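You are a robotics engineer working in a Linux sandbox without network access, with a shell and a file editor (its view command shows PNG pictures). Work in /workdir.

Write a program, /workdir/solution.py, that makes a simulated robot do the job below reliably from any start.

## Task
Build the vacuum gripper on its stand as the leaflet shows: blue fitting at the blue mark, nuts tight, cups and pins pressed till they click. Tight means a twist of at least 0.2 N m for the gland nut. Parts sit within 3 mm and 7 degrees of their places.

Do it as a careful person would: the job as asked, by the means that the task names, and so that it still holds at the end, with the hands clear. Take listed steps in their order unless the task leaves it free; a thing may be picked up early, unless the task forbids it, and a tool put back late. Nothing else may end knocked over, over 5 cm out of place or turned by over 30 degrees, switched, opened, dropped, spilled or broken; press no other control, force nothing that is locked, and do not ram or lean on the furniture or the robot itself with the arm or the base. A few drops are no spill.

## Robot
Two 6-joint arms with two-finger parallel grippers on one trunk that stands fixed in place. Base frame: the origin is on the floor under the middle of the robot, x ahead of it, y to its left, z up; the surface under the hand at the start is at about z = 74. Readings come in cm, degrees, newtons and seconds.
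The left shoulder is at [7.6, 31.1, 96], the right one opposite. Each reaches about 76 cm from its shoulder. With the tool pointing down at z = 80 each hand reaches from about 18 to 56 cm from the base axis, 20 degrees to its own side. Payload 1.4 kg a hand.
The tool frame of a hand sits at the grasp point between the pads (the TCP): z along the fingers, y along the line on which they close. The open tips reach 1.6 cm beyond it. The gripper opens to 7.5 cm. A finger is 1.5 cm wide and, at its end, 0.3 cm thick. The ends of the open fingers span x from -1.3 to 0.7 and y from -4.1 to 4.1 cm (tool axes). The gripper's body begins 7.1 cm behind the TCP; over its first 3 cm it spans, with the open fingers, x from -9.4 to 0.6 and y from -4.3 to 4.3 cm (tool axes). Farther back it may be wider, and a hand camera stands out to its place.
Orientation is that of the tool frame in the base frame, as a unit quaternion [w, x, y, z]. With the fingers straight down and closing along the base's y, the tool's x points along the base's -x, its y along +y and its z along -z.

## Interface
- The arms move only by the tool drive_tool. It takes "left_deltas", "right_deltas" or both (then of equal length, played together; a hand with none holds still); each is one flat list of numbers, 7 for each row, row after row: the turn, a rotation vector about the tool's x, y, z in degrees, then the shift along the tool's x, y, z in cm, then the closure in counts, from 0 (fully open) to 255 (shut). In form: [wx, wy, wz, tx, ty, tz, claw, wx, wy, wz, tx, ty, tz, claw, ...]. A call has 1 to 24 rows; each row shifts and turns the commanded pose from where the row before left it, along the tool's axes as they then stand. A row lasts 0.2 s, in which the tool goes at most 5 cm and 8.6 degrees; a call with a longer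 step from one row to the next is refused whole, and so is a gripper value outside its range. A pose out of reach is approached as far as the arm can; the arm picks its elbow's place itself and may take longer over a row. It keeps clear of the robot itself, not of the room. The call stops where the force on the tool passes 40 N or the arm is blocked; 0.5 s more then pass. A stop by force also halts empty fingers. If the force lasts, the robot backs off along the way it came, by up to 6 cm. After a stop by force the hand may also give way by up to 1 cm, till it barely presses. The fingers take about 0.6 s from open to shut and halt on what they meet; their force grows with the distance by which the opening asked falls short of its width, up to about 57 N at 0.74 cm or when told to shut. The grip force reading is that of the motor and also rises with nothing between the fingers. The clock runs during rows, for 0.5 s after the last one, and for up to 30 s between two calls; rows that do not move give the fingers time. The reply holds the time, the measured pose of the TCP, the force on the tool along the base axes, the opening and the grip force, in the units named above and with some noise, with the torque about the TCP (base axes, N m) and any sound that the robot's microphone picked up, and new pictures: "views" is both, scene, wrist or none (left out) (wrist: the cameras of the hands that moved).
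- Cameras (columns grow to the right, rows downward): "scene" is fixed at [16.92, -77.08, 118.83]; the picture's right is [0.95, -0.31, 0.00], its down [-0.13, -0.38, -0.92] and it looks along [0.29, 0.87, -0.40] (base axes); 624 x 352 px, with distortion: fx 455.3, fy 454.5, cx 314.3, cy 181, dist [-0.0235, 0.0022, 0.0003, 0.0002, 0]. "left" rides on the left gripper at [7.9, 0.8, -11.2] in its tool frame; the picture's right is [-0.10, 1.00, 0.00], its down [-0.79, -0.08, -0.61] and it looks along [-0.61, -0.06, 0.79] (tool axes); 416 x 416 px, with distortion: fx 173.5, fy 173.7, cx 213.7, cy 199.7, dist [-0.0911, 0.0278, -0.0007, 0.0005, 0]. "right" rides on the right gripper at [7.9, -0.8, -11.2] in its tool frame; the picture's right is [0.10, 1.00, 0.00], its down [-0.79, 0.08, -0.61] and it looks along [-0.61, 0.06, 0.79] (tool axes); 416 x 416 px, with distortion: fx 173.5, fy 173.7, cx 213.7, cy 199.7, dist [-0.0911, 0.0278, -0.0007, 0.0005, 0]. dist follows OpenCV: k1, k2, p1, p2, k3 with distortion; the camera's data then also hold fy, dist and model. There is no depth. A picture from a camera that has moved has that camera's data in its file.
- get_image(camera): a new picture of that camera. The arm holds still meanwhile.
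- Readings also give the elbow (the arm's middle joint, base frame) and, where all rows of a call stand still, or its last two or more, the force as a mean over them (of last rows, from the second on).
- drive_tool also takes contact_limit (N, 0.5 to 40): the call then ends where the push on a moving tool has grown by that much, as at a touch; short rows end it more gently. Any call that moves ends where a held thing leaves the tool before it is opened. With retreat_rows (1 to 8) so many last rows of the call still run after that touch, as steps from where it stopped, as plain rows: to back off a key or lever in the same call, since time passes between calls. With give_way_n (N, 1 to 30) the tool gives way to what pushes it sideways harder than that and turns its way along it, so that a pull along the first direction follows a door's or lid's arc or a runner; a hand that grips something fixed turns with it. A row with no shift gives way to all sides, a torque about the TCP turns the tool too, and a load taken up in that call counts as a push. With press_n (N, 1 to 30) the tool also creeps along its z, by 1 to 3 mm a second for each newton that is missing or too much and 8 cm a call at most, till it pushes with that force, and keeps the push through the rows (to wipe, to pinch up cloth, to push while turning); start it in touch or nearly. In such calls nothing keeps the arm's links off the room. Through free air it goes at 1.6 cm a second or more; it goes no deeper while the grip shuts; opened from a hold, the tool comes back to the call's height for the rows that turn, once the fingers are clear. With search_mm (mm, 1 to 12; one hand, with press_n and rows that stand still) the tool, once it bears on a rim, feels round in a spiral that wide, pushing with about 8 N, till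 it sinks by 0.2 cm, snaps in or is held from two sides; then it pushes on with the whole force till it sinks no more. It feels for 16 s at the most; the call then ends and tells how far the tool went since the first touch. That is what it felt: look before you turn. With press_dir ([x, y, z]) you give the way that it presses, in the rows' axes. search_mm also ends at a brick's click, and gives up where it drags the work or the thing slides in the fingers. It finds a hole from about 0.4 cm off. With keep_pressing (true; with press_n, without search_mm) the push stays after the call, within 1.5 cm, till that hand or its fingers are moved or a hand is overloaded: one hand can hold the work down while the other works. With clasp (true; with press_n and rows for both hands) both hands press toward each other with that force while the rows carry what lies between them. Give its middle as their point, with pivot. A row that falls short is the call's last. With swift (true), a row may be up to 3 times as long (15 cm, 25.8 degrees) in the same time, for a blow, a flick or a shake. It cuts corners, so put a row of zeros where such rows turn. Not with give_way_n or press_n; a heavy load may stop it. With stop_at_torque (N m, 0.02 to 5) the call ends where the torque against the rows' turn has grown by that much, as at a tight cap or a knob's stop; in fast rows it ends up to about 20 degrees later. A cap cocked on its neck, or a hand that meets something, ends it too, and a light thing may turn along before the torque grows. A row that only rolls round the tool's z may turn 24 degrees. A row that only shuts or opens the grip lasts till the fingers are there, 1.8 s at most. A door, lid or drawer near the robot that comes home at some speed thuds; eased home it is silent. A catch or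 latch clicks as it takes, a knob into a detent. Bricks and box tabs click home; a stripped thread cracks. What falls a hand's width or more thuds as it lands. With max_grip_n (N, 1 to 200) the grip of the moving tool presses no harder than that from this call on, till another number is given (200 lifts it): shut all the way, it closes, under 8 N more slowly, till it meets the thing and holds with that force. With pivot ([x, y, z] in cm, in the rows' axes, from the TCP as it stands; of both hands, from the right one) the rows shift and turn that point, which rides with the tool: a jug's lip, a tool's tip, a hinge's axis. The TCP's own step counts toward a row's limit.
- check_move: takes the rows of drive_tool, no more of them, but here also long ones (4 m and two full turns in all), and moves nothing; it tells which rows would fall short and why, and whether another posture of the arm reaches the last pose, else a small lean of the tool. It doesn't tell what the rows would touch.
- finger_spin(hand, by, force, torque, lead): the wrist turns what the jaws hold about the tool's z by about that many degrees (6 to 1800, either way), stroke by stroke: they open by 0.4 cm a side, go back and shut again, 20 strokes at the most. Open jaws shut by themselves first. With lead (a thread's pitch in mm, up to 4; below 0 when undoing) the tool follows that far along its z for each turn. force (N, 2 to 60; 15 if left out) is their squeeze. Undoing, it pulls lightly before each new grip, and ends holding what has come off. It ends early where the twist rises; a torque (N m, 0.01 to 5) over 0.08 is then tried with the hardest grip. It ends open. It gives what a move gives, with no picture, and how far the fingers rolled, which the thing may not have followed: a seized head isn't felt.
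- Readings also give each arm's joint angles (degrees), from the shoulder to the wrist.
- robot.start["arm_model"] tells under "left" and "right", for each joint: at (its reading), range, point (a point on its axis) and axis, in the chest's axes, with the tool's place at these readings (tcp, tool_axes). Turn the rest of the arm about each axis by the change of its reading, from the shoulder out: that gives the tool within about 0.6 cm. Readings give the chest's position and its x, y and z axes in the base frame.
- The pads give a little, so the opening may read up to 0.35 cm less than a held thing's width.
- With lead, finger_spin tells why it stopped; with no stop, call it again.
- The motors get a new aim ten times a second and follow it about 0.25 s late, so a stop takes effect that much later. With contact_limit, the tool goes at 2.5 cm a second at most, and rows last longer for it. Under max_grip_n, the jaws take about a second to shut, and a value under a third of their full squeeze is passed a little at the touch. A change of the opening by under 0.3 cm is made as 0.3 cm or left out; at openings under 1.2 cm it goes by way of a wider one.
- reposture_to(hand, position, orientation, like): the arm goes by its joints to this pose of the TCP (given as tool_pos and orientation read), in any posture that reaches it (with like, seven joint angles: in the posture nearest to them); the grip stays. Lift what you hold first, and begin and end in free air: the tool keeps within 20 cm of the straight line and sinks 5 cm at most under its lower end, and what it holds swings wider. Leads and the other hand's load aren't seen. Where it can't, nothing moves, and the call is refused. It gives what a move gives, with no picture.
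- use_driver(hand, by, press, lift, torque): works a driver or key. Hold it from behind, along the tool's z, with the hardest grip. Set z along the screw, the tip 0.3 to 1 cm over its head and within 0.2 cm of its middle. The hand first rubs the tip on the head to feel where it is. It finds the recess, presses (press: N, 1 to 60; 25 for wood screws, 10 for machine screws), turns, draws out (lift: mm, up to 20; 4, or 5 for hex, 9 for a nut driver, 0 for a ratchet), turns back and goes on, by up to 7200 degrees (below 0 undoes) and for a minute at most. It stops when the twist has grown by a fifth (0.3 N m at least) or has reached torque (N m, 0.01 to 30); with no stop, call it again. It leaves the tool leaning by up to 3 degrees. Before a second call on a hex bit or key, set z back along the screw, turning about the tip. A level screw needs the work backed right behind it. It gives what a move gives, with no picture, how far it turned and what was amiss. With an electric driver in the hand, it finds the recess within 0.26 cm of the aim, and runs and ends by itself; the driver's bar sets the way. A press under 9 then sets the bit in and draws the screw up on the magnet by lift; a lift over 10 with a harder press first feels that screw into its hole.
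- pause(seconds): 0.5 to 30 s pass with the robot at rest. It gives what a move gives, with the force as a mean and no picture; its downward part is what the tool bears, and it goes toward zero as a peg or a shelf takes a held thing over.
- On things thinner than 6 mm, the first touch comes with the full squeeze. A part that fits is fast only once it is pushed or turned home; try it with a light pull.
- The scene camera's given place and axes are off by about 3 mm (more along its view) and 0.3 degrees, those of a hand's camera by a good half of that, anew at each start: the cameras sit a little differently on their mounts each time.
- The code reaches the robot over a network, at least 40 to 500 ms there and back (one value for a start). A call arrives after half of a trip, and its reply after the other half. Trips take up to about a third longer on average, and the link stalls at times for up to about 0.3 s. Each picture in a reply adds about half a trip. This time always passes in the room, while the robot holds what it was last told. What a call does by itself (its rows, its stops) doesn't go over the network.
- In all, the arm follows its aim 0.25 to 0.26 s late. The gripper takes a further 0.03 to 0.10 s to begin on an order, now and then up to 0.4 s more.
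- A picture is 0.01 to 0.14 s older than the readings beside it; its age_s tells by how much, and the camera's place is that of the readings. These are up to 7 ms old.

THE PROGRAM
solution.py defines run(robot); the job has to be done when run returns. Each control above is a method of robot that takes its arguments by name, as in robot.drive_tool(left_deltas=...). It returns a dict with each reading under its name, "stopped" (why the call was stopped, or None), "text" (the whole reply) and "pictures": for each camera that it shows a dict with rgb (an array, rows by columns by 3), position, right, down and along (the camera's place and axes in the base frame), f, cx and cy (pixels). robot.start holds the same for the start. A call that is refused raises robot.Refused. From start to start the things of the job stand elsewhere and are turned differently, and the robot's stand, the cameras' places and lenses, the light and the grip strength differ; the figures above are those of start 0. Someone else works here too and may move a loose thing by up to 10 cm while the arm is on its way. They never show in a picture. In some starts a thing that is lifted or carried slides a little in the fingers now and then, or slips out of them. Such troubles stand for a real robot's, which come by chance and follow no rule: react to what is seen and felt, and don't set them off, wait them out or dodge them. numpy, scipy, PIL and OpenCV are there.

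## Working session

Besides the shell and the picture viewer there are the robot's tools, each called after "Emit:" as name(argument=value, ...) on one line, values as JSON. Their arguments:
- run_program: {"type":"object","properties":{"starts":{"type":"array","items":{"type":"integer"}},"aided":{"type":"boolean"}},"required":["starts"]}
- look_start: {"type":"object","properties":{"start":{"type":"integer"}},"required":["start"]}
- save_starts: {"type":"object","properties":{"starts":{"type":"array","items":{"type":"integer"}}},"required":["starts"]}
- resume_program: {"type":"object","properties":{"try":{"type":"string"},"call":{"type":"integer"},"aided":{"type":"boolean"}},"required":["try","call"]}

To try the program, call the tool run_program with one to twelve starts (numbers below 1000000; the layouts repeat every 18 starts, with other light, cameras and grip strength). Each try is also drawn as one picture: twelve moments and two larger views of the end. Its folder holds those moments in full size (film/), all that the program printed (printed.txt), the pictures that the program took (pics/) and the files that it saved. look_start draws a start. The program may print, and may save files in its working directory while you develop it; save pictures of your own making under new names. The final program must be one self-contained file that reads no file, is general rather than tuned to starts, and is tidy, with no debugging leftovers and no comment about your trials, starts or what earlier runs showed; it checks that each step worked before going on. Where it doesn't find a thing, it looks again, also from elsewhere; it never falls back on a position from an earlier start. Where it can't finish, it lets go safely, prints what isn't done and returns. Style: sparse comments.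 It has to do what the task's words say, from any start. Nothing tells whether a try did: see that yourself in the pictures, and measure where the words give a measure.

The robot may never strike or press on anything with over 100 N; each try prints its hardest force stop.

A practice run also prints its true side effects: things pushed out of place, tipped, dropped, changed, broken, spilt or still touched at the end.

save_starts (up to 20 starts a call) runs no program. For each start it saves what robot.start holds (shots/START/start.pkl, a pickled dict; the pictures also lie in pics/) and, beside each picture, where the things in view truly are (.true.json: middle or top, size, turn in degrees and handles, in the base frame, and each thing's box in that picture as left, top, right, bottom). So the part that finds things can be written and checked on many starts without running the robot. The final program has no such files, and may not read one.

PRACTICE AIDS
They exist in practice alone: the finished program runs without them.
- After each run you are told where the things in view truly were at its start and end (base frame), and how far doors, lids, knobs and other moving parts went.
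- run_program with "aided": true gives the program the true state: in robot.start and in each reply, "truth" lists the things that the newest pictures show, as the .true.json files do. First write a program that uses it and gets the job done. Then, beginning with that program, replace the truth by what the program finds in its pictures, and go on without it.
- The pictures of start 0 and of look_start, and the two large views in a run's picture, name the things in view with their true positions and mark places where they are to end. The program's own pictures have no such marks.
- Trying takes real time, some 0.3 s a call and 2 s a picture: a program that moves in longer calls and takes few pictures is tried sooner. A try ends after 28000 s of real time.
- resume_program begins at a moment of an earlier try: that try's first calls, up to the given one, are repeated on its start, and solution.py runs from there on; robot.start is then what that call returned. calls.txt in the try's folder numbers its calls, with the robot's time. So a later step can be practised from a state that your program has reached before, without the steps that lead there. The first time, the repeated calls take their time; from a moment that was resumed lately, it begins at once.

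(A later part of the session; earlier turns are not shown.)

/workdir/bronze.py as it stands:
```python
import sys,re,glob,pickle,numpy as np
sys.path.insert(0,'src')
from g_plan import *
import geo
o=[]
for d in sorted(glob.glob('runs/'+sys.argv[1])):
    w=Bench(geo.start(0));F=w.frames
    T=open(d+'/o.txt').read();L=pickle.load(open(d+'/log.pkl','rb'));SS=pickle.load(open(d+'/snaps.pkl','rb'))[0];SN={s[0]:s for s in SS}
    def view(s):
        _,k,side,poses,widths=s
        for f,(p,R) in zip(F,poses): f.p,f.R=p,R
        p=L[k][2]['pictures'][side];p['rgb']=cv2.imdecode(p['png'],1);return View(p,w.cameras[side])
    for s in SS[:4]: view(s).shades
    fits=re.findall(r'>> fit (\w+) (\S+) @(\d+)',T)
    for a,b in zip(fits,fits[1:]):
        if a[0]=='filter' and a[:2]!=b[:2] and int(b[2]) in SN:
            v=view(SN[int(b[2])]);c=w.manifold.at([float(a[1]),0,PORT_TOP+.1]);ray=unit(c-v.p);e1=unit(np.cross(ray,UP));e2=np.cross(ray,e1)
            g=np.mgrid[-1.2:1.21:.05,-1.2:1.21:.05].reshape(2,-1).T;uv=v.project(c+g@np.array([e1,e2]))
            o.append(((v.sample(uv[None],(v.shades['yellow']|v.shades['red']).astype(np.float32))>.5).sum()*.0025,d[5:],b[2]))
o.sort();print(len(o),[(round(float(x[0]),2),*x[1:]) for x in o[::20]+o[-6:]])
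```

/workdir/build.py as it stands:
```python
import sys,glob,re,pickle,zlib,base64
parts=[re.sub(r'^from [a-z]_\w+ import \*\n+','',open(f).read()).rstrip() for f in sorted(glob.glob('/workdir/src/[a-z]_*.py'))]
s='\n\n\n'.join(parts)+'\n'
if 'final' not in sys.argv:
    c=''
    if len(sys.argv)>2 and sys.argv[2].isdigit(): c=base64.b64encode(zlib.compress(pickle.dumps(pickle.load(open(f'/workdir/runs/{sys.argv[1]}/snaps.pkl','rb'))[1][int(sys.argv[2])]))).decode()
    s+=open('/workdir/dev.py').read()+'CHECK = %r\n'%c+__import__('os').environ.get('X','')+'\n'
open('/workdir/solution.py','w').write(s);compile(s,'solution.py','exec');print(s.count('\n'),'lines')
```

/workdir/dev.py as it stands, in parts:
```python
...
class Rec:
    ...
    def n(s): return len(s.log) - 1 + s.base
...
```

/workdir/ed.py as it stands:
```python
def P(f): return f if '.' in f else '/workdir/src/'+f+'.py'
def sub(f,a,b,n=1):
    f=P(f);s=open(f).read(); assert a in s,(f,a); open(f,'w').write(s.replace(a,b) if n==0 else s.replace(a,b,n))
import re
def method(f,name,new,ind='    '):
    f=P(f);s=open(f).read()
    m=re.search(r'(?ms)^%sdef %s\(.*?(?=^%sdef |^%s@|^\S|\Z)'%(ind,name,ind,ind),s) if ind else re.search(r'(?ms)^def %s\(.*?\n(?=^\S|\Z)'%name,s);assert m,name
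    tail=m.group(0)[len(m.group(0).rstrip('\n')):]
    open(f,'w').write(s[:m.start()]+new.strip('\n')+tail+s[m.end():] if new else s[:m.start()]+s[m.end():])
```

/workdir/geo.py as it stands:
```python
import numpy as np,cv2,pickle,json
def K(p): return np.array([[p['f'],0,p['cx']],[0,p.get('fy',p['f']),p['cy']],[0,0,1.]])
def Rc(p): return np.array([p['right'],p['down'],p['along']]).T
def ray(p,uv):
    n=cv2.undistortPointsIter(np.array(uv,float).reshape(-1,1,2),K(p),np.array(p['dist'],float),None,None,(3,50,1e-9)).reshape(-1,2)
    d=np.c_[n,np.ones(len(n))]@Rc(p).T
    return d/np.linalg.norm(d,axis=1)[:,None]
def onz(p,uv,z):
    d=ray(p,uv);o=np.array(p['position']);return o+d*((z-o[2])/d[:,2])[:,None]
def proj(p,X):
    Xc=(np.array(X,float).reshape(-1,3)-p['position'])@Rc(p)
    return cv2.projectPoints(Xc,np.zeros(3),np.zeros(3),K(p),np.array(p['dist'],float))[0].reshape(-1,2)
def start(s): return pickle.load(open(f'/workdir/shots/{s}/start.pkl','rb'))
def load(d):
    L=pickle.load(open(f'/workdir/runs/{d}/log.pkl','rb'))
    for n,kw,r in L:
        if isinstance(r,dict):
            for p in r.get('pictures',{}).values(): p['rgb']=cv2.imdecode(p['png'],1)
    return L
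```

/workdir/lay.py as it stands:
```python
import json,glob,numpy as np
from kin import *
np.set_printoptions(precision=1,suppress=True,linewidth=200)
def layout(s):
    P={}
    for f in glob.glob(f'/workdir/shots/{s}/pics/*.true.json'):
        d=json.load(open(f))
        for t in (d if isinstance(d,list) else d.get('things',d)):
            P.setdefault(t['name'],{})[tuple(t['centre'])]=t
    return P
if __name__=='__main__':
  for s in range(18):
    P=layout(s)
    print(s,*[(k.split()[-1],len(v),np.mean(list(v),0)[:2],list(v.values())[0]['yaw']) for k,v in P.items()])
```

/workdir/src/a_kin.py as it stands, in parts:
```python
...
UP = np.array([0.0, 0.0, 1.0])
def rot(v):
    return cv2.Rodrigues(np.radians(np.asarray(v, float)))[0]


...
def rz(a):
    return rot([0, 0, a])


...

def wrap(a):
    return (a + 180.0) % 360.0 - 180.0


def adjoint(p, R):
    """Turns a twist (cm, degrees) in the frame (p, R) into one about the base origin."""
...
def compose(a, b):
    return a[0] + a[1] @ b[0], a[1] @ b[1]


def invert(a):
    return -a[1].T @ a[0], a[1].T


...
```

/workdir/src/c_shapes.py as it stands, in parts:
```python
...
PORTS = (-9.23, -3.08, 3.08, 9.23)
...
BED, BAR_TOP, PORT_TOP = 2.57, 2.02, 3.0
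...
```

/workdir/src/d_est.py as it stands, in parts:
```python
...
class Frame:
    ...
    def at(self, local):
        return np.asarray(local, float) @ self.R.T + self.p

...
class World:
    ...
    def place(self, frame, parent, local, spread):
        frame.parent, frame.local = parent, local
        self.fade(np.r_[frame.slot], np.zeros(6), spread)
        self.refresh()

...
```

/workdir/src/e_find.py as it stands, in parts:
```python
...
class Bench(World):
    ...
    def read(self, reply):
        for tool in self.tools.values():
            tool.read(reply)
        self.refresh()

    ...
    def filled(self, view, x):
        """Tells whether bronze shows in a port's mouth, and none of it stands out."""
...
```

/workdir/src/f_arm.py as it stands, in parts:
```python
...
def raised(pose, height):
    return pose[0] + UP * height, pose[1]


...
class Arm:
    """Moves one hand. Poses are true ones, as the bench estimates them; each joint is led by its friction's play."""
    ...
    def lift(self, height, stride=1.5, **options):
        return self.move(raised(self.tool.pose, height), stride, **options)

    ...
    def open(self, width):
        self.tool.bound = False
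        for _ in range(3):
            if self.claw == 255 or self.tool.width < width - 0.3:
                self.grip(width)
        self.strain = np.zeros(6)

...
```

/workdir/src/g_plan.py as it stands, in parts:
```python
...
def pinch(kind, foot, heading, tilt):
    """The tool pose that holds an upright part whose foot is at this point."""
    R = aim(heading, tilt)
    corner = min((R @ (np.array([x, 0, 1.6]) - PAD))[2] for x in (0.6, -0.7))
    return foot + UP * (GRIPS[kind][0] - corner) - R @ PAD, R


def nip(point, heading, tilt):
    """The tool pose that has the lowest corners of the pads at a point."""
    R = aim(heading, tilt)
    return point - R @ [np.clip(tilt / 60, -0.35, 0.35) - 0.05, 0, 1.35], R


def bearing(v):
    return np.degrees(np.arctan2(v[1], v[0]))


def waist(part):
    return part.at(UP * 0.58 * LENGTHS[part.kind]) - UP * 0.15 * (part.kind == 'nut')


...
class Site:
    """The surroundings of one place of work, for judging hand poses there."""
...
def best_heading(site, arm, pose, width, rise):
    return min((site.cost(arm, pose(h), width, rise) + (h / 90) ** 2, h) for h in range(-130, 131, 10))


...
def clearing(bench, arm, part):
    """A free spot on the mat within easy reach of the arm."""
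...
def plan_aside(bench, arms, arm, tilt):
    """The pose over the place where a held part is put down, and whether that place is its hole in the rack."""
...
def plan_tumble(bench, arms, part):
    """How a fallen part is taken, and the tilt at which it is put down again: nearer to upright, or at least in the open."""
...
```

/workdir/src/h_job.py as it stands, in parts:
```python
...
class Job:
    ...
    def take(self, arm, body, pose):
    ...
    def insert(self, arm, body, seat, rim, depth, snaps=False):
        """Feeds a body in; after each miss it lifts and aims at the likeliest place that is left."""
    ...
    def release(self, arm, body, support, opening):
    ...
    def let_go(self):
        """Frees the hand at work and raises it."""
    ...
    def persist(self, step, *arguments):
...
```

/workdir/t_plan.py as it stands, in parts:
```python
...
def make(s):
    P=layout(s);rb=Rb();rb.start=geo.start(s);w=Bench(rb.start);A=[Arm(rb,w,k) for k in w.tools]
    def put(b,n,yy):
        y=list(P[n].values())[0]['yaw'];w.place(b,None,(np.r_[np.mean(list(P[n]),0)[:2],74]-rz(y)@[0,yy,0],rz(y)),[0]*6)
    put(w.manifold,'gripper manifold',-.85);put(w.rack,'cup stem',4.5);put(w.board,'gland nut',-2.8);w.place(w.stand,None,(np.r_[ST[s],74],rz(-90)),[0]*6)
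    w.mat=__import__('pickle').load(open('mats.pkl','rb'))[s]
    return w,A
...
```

```bash
cd /workdir && python - <<'E'
from ed import *
sub('a_kin',"def wrap(a):\n    return (a + 180.0) % 360.0 - 180.0\n\n\n","")
s=open('bronze.py').read()
s=s.replace("PORT_TOP+.1","PORT_TOP").replace("-1.2:1.21:.05,-1.2:1.21:.05","-.8:.81:.05,-.8:.81:.05").replace("d[5:],b[2]))","d[14:],b[2],round(-float(ray[2]),2),bool(w.filled(v,float(a[1])))))").replace("o[::20]+o[-6:]","[x for x in o if not x[-1]]+o[-4:]")
open('bronze.py','w').write(s)
E
cat > t_tum.py <<'E'
from t_plan import *
# a lying cup: how many moves until it stands
for s in map(int,sys.argv[1:]):
    w,A=make(s);w.place(w.manifold,None,raised(w.stand.pose,BED),[0]*6)
    for kind,z in (('stem',1.9),('nut',2.4),('cup',6.3)):
        for part,x in zip([p for p in w.parts if p.kind==kind],PORTS): w.place(part,w.manifold,(np.array([x,0,z]),np.eye(3)),[0]*6)
    o=[s,[clearing(w,a,part)[:2].astype(int).tolist() for a in A]]
    for yaw in (0,90,180):
        R=rz(yaw)@rot([0,85,0]);w.place(part,None,(w.board.at([5,0,.8+.62]),R),[0]*6);t=''
        for i in range(4):
            try: a,h,f,g=plan_tumble(w,A,part)
            except Unfinished: t+='FAIL';break
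            t+='%s%d>%d '%(a.side[0],f,g)
            if f!=g: break
            a.tool.p,a.tool.R=nip(waist(part),h,f);part.parent=a.tool;ax=part.R[:,2]@a.tool.R
            pose,_=plan_aside(w,A,a,g);ax=pose[1]@ax;part.parent=None
            w.place(part,None,(clearing(w,a,part)+UP*.62-ax*[1,1,0],rz(bearing(ax))@rot([0,85,0])),[0]*6)
        o.append('| '+t)
    print(*o,flush=True)
E
export OMP_NUM_THREADS=1; (python bronze.py '02[56]*'; python t_tum.py 4 1 2 14 17) > o1.txt 2>&1 & python t_plan.py 13 7 14 6 4 > o2.txt 2>&1; wait; cat o1.txt o2.txt
```

```text
96 [(0.71, '89', '124', 0.79, False), (0.32, '97', '120', 0.82, True), (0.34, '74', '44', 0.82, True), (0.57, '83', '121', 1.0, True), (0.71, '89', '124', 0.79, False)]
4 [[28, 14], [28, -14]] | r0>0 r-30>50  | r-30>50  | r45>-30 
1 [[28, 14], [40, -20]] | r-30>50  | r-30>50  | r0>0 r45>-30 
2 [[28, 8], [28, 0]] | r-30>50  | r-30>50  | r0>0 r45>-30 
14 [[40, 14], [42, 0]] | r-20>50  | r-30>50  | r45>-30 
17 [[28, 14], [28, -14]] | r-30>50  | r-30>50  | r0>0 r45>-30 
13 l (-2, 180, -15) 0 0 1.0s | filter l-20/40/None r25/100/30 stem l10/40/-10 l20/-40/-30 nut r25/10/40 r15/0/20 cup r30/10/40 r20/0/20 pin l20/-70/0 0.33 l20/-70/0 0.33 7.4s
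7 l (-2, 180, -15) 0 0 1.1s | filter l-25/50/None l20/-70/-30 stem l10/50/-10 l20/0/-30 nut r25/10/40 r15/0/20 cup r30/10/40 r20/0/20 pin l20/70/0 0.33 l20/-60/0 0.33 8.1s
14 l (0, 180, -15) 0 3 0.9s | filter l25/10/0 l35/0/-20 stem l25/10/-10 l35/0/-30 nut l25/-40/-10 r30/0/30 cup l30/-40/-10 r35/0/20 pin l25/10/0 0.44 l35/0/-10 0.42 4.7s
6 r (2, 0, -15) 0 0 0.5s | filter l25/0/-30 l5/-10/None stem l20/0/-20 r35/50/10 nut r35/10/30 r20/0/10 cup r35/0/30 r20/0/10 pin l25/0/0 0.44 l40/0/-10 0.52 5.3s
4 l (-2, 180, 0) 10 0 1.8s | filter l-5/-40/0 l25/-100/-30 stem l10/10/-10 l15/-40/-20 nut l25/-40/-10 r15/0/20 cup l35/-40/-10 r15/0/20 pin l20/70/0 0.33 l20/-70/0 0.33 6.6s
```

```bash
cd /workdir && cat > x_cup2.py <<'E'
LIMIT=3000
def _xrun(self):
    bench=self.bench; arm=self.arms[1]; self.persist(self.survey); F=[15]; g0=Arm.grip; out=open('x.txt','w')
    Arm.grip=lambda a,w,f=200,**k: (g0(a,w,F[0],**k) if f<39 else None) if w==0 else g0(a,w,f,**k)
    cups=[p for p in bench.parts if p.kind=='cup'];n=0;rng=np.random.default_rng(int(bench.board.p[0]*100))
    for i in range(42):
        if not cups: break
        part=cups[i%len(cups)];F[0]=(5,9,15)[int(rng.integers(3))];tilt=int(rng.choice([15,20,25,30]))
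        c,first=best_heading(Site(bench,part.p,part),arm,lambda h:pinch('cup',part.p,h,tilt),2.6,6)
        if c>20: continue
        try:
            self.take(arm,part,lambda:pinch('cup',part.p,first,tilt));r=arm.reply;c=part.at(UP)
            T=sorted([t for t in r['truth'] if t['name']=='suction cup'],key=lambda t:np.linalg.norm(t['centre']-c));near=T and np.linalg.norm(T[0]['centre']-c)<2
            loc=part.local[0]-compose(invert(pinch('cup',np.zeros(3),0,tilt)),(np.zeros(3),np.eye(3)))[0]
            print(F[0],tilt,arm.robot.n(),'%.2f %.0f %.2f'%(arm.tool.width,r['right_grasp_force'],arm.view.fits[part][0]),T[0]['tilt'] if near else -1,*loc[::2].round(2),*(bench.board.p-bench.stand.p)[:2].round(2),file=out,flush=True)
            self.insert(arm,part,lambda:compose(bench.board.pose,bench.homes[part]),0.55,0.2)
            self.release(arm,part,bench.board,2.8);bench.place(part,bench.board,bench.homes[part],[.05,.05,.02,1.5,1.5,0]);arm.lift(4,1.0)
        except Setback as e:
            print('#',F[0],arm.robot.n(),e,file=out,flush=True);self.let_go();cups.remove(part)
    Arm.grip=g0
Job.run=_xrun
E
X="$(cat x_cup2.py)" python build.py
```

```text
1811 lines
```

Emit:
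run_program(starts=[77,73,92,94,86,88], aided=true)

```text
start 77: the program ran to its end; ended at 985 s after 626 calls; force stops 0; side effects: none; picture: runs/027_start77/film.png
truly, at the start (base frame, cm): gripper manifold middle [25.1, 4.5, 75.5], turned -60.0 degrees; bronze filter middle [34.2, 40.3, 76.4], turned -109.0 degrees; cup stem middle [42.7, 37.4, 77.3], turned -109.0 degrees; bronze filter middle [32.9, 36.5, 76.4], turned -109.0 degrees; cup stem middle [41.4, 33.6, 77.3], turned -109.0 degrees; bronze filter middle [31.6, 32.7, 76.4], turned -109.0 degrees; cup stem middle [40.1, 29.8, 77.3], turned -109.0 degrees; bronze filter middle [30.3, 28.9, 76.4], turned -109.0 degrees; cup stem middle [38.8, 26.0, 77.3], turned -109.0 degrees; gland nut middle [36.7, -18.3, 75.5], turned -76.0 degrees; suction cup middle [42.4, -16.9, 75.8], turned -76.0 degrees; gland nut middle [37.9, -22.9, 75.5], turned -76.0 degrees; suction cup middle [43.5, -21.6, 75.8], turned -76.0 degrees; gland nut middle [39.0, -27.6, 75.5], turned -76.0 degrees; suction cup middle [44.6, -26.2, 75.8], turned -76.0 degrees; gland nut middle [40.1, -32.2, 75.5], turned -76.0 degrees
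truly, at the end (base frame, cm): gripper manifold middle [25.1, 4.5, 75.5], turned -60.0 degrees; bronze filter middle [34.2, 40.3, 76.4], turned -109.0 degrees; cup stem middle [42.7, 37.4, 77.3], turned -109.0 degrees; bronze filter middle [32.9, 36.5, 76.4], turned -109.0 degrees; cup stem middle [41.4, 33.6, 77.3], turned -109.0 degrees; bronze filter middle [31.6, 32.7, 76.4], turned -109.0 degrees; cup stem middle [40.1, 29.8, 77.3], turned -109.0 degrees; bronze filter middle [30.3, 28.9, 76.4], turned -109.0 degrees; cup stem middle [38.8, 26.0, 77.3], turned -109.0 degrees; gland nut middle [36.9, -18.1, 75.5], turned -76.0 degrees; suction cup middle [41.6, -17.0, 75.8], turned -71.0 degrees; gland nut middle [38.1, -22.8, 75.5], turned -76.0 degrees; suction cup middle [43.7, -21.4, 75.8], turned -74.0 degrees; gland nut middle [39.2, -27.4, 75.5], turned -76.0 degrees; suction cup middle [44.8, -26.0, 75.8], turned -73.0 degrees; gland nut middle [40.3, -32.1, 75.5], turned -76.0 degrees

start 73: the program ran to its end; ended at 1240 s after 627 calls; force stops 0; side effects: none; picture: runs/027_start73/film.png
truly, at the start (base frame, cm): gripper manifold middle [24.5, 8.9, 75.5], turned 98.0 degrees; bronze filter middle [27.3, 36.1, 76.4], turned -61.0 degrees; cup stem middle [35.2, 40.4, 77.3], turned -61.0 degrees; bronze filter middle [29.2, 32.5, 76.4], turned -61.0 degrees; cup stem middle [37.1, 36.8, 77.3], turned -61.0 degrees; bronze filter middle [31.1, 29.0, 76.4], turned -61.0 degrees; cup stem middle [39.0, 33.3, 77.3], turned -61.0 degrees; bronze filter middle [33.0, 25.5, 76.4], turned -61.0 degrees; cup stem middle [40.9, 29.8, 77.3], turned -61.0 degrees; gland nut middle [22.6, -9.7, 75.5], turned -83.0 degrees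; suction cup middle [28.3, -9.1, 75.8], turned -83.0 degrees; gland nut middle [23.1, -14.5, 75.5], turned -83.0 degrees; suction cup middle [28.9, -13.8, 75.8], turned -83.0 degrees; gland nut middle [23.6, -19.3, 75.5], turned -83.0 degrees; suction cup middle [29.4, -18.6, 75.8], turned -83.0 degrees; gland nut middle [24.2, -24.0, 75.5], turned -83.0 degrees
truly, at the end (base frame, cm): gripper manifold middle [24.5, 8.9, 75.5], turned 98.0 degrees; bronze filter middle [27.3, 36.1, 76.4], turned -61.0 degrees; cup stem middle [35.2, 40.4, 77.3], turned -61.0 degrees; bronze filter middle [29.2, 32.5, 76.4], turned -61.0 degrees; cup stem middle [37.1, 36.8, 77.3], turned -61.0 degrees; bronze filter middle [31.1, 29.0, 76.4], turned -61.0 degrees; cup stem middle [39.0, 33.3, 77.3], turned -61.0 degrees; bronze filter middle [33.0, 25.5, 76.4], turned -61.0 degrees; cup stem middle [40.9, 29.8, 77.3], turned -61.0 degrees; gland nut middle [23.2, -9.7, 75.5], turned -84.0 degrees; suction cup middle [28.9, -9.1, 75.8], turned -88.0 degrees; gland nut middle [23.7, -14.5, 75.5], turned -84.0 degrees; suction cup middle [29.4, -13.9, 75.8], turned -75.0 degrees; gland nut middle [24.2, -19.3, 75.5], turned -84.0 degrees; suction cup middle [29.9, -18.7, 75.8], turned -82.0 degrees; gland nut middle [24.7, -24.0, 75.5], turned -84.0 degrees

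start 92: the program ran to its end; ended at 1039 s after 596 calls; force stops 0; side effects: none; picture: runs/027_start92/film.png
truly, at the start (base frame, cm): gripper manifold middle [50.8, -15.7, 75.5], turned -91.0 degrees; bronze filter middle [22.8, 30.8, 76.4], turned -98.0 degrees; cup stem middle [31.7, 29.5, 77.3], turned -98.0 degrees; bronze filter middle [22.3, 26.8, 76.4], turned -98.0 degrees; cup stem middle [31.2, 25.5, 77.3], turned -98.0 degrees; bronze filter middle [21.7, 22.8, 76.4], turned -98.0 degrees; cup stem middle [30.6, 21.6, 77.3], turned -98.0 degrees; bronze filter middle [21.1, 18.9, 76.4], turned -98.0 degrees; cup stem middle [30.1, 17.6, 77.3], turned -98.0 degrees; gland nut middle [30.0, -11.5, 75.5], turned -93.0 degrees; suction cup middle [35.8, -11.8, 75.8], turned -93.0 degrees; gland nut middle [29.7, -16.2, 75.5], turned -93.0 degrees; suction cup middle [35.5, -16.6, 75.8], turned -93.0 degrees; gland nut middle [29.4, -21.0, 75.5], turned -93.0 degrees; suction cup middle [35.2, -21.4, 75.8], turned -93.0 degrees; gland nut middle [29.2, -25.8, 75.5], turned -93.0 degrees
truly, at the end (base frame, cm): gripper manifold middle [50.8, -15.7, 75.5], turned -91.0 degrees; cup stem middle [31.2, 25.5, 77.3], turned -98.0 degrees; cup stem middle [30.6, 21.6, 77.3], turned -98.0 degrees; bronze filter middle [21.1, 18.9, 76.4], turned -98.0 degrees; cup stem middle [30.1, 17.6, 77.3], turned -98.0 degrees; gland nut middle [30.0, -11.5, 75.5], turned -92.0 degrees; suction cup middle [34.9, -13.2, 75.5], turned -142.0 degrees; gland nut middle [29.9, -16.3, 75.5], turned -92.0 degrees; suction cup middle [35.7, -16.6, 75.8], turned -105.0 degrees; gland nut middle [29.8, -21.1, 75.5], turned -92.0 degrees;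 suction cup middle [34.2, -21.3, 75.5], turned -95.0 degrees; gland nut middle [29.6, -25.9, 75.5], turned -92.0 degrees; suction cup middle [37.0, -25.8, 75.8], turned -124.0 degrees; centring pin middle [26.7, 26.2, 77.1], turned -98.0 degrees; centring pin middle [26.2, 22.2, 77.1], turned -98.0 degrees; cup board middle [32.7, -18.9, 74.7], turned -92.0 degrees

start 94: the program ran to its end; ended at 965 s after 602 calls; force stops 0; side effects: none; picture: runs/027_start94/film.png
truly, at the start (base frame, cm): gripper manifold middle [23.7, 8.6, 75.5], turned 85.0 degrees; bronze filter middle [22.4, 36.5, 76.4], turned -91.0 degrees; cup stem middle [31.4, 36.4, 77.3], turned -91.0 degrees; bronze filter middle [22.4, 32.5, 76.4], turned -91.0 degrees; cup stem middle [31.4, 32.4, 77.3], turned -91.0 degrees; bronze filter middle [22.3, 28.5, 76.4], turned -91.0 degrees; cup stem middle [31.3, 28.4, 77.3], turned -91.0 degrees; bronze filter middle [22.3, 24.5, 76.4], turned -91.0 degrees; cup stem middle [31.3, 24.4, 77.3], turned -91.0 degrees; gland nut middle [40.1, -13.6, 75.5], turned -97.0 degrees; suction cup middle [45.8, -14.3, 75.8], turned -97.0 degrees; gland nut middle [39.5, -18.3, 75.5], turned -97.0 degrees; suction cup middle [45.2, -19.1, 75.8], turned -97.0 degrees; gland nut middle [38.9, -23.1, 75.5], turned -97.0 degrees; suction cup middle [44.6, -23.8, 75.8], turned -97.0 degrees; gland nut middle [38.3, -27.9, 75.5], turned -97.0 degrees
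truly, at the end (base frame, cm): gripper manifold middle [23.7, 8.6, 75.5], turned 85.0 degrees; cup stem middle [31.3, 28.4, 77.3], turned -91.0 degrees; bronze filter middle [22.3, 24.5, 76.4], turned -91.0 degrees; cup stem middle [31.3, 24.4, 77.3], turned -91.0 degrees; gland nut middle [40.3, -13.8, 75.5], turned -97.0 degrees; suction cup middle [45.1, -14.7, 75.8], turned -90.0 degrees; gland nut middle [39.8, -18.6, 75.5], turned -97.0 degrees; suction cup middle [45.8, -20.9, 75.5], turned 77.0 degrees; gland nut middle [39.2, -23.3, 75.5], turned -97.0 degrees; suction cup middle [43.9, -24.2, 75.8], turned -104.0 degrees; gland nut middle [38.6, -28.1, 75.5], turned -97.0 degrees; suction cup middle [44.2, -29.8, 75.5], turned -99.0 degrees; centring pin middle [26.9, 32.4, 77.1], turned -91.0 degrees; centring pin middle [26.8, 28.4, 77.1], turned -91.0 degrees; cup board middle [42.3, -21.4, 74.7], turned -97.0 degrees; stem rack middle [26.8, 30.4, 74.9], turned -91.0 degrees

start 86: the program ran to its end; ended at 987 s after 608 calls; force stops 0; side effects: none; picture: runs/027_start86/film.png
truly, at the start (base frame, cm): gripper manifold middle [41.5, 14.5, 75.5], turned 129.0 degrees; bronze filter middle [48.5, 39.4, 76.4], turned -54.0 degrees; cup stem middle [55.8, 44.7, 77.3], turned -54.0 degrees; bronze filter middle [50.9, 36.2, 76.4], turned -54.0 degrees; cup stem middle [58.2, 41.5, 77.3], turned -54.0 degrees; cup stem middle [60.5, 38.3, 77.3], turned -54.0 degrees; cup stem middle [62.9, 35.1, 77.3], turned -54.0 degrees; gland nut middle [41.5, -11.2, 75.5], turned -101.0 degrees; suction cup middle [47.2, -12.3, 75.8], turned -101.0 degrees; gland nut middle [40.5, -15.9, 75.5], turned -101.0 degrees; suction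 cup middle [46.2, -17.0, 75.8], turned -101.0 degrees; gland nut middle [39.6, -20.6, 75.5], turned -101.0 degrees; suction cup middle [45.3, -21.7, 75.8], turned -101.0 degrees; gland nut middle [38.6, -25.3, 75.5], turned -101.0 degrees; suction cup middle [44.3, -26.4, 75.8], turned -101.0 degrees; centring pin middle [54.5, 38.8, 77.1], turned -54.0 degrees
truly, at the end (base frame, cm): gripper manifold middle [41.5, 14.5, 75.5], turned 129.0 degrees; bronze filter middle [48.5, 39.4, 76.4], turned -54.0 degrees; cup stem middle [55.8, 44.7, 77.3], turned -54.0 degrees; bronze filter middle [50.9, 36.2, 76.4], turned -54.0 degrees; cup stem middle [58.2, 41.5, 77.3], turned -54.0 degrees; bronze filter middle [53.3, 32.9, 76.4], turned -54.0 degrees; cup stem middle [60.5, 38.3, 77.3], turned -54.0 degrees; bronze filter middle [55.7, 29.7, 76.4], turned -54.0 degrees; cup stem middle [62.9, 35.1, 77.3], turned -54.0 degrees; gland nut middle [41.4, -11.2, 75.5], turned -102.0 degrees; suction cup middle [46.4, -11.0, 75.5], turned 121.0 degrees; gland nut middle [40.4, -15.9, 75.5], turned -102.0 degrees; suction cup middle [46.0, -17.1, 75.8], turned -103.0 degrees; gland nut middle [39.4, -20.6, 75.5], turned -102.0 degrees; suction cup middle [45.0, -21.7, 75.8], turned -99.0 degrees; gland nut middle [38.4, -25.3, 75.5], turned -102.0 degrees

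start 88: the program ran to its end; ended at 1308 s after 618 calls; force stops 0; side effects: none; picture: runs/027_start88/film.png
truly, at the start (base frame, cm): gripper manifold middle [40.9, 8.8, 75.5], turned -101.0 degrees; bronze filter middle [43.7, 45.3, 76.4], turned -74.0 degrees; cup stem middle [52.4, 47.8, 77.3], turned -74.0 degrees; bronze filter middle [44.8, 41.4, 76.4], turned -74.0 degrees; cup stem middle [53.5, 44.0, 77.3], turned -74.0 degrees; bronze filter middle [46.0, 37.6, 76.4], turned -74.0 degrees; cup stem middle [54.6, 40.1, 77.3], turned -74.0 degrees; bronze filter middle [47.1, 33.8, 76.4], turned -74.0 degrees; cup stem middle [55.7, 36.3, 77.3], turned -74.0 degrees; gland nut middle [36.3, -9.1, 75.5], turned -85.0 degrees; suction cup middle [42.0, -8.6, 75.8], turned -85.0 degrees; gland nut middle [36.7, -13.9, 75.5], turned -85.0 degrees; suction cup middle [42.4, -13.4, 75.8], turned -85.0 degrees; gland nut middle [37.1, -18.6, 75.5], turned -85.0 degrees; suction cup middle [42.9, -18.1, 75.8], turned -85.0 degrees; gland nut middle [37.5, -23.4, 75.5], turned -85.0 degrees
truly, at the end (base frame, cm): gripper manifold middle [40.9, 8.8, 75.5], turned -101.0 degrees; bronze filter middle [43.7, 45.3, 76.4], turned -74.0 degrees; cup stem middle [52.4, 47.8, 77.3], turned -74.0 degrees; bronze filter middle [44.8, 41.4, 76.4], turned -74.0 degrees; cup stem middle [53.5, 44.0, 77.3], turned -74.0 degrees; bronze filter middle [46.0, 37.6, 76.4], turned -74.0 degrees; cup stem middle [54.6, 40.1, 77.3], turned -74.0 degrees; bronze filter middle [47.1, 33.8, 76.4], turned -74.0 degrees; cup stem middle [55.7, 36.3, 77.3], turned -74.0 degrees; gland nut middle [36.0, -9.2, 75.5], turned -84.0 degrees; suction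 cup middle [41.7, -8.6, 75.8], turned -86.0 degrees; gland nut middle [36.4, -13.9, 75.5], turned -84.0 degrees; suction cup middle [42.2, -13.3, 75.8], turned -89.0 degrees; gland nut middle [36.9, -18.7, 75.5], turned -84.0 degrees; suction cup middle [42.7, -18.1, 75.8], turned -83.0 degrees; gland nut middle [37.4, -23.5, 75.5], turned -84.0 degrees
```

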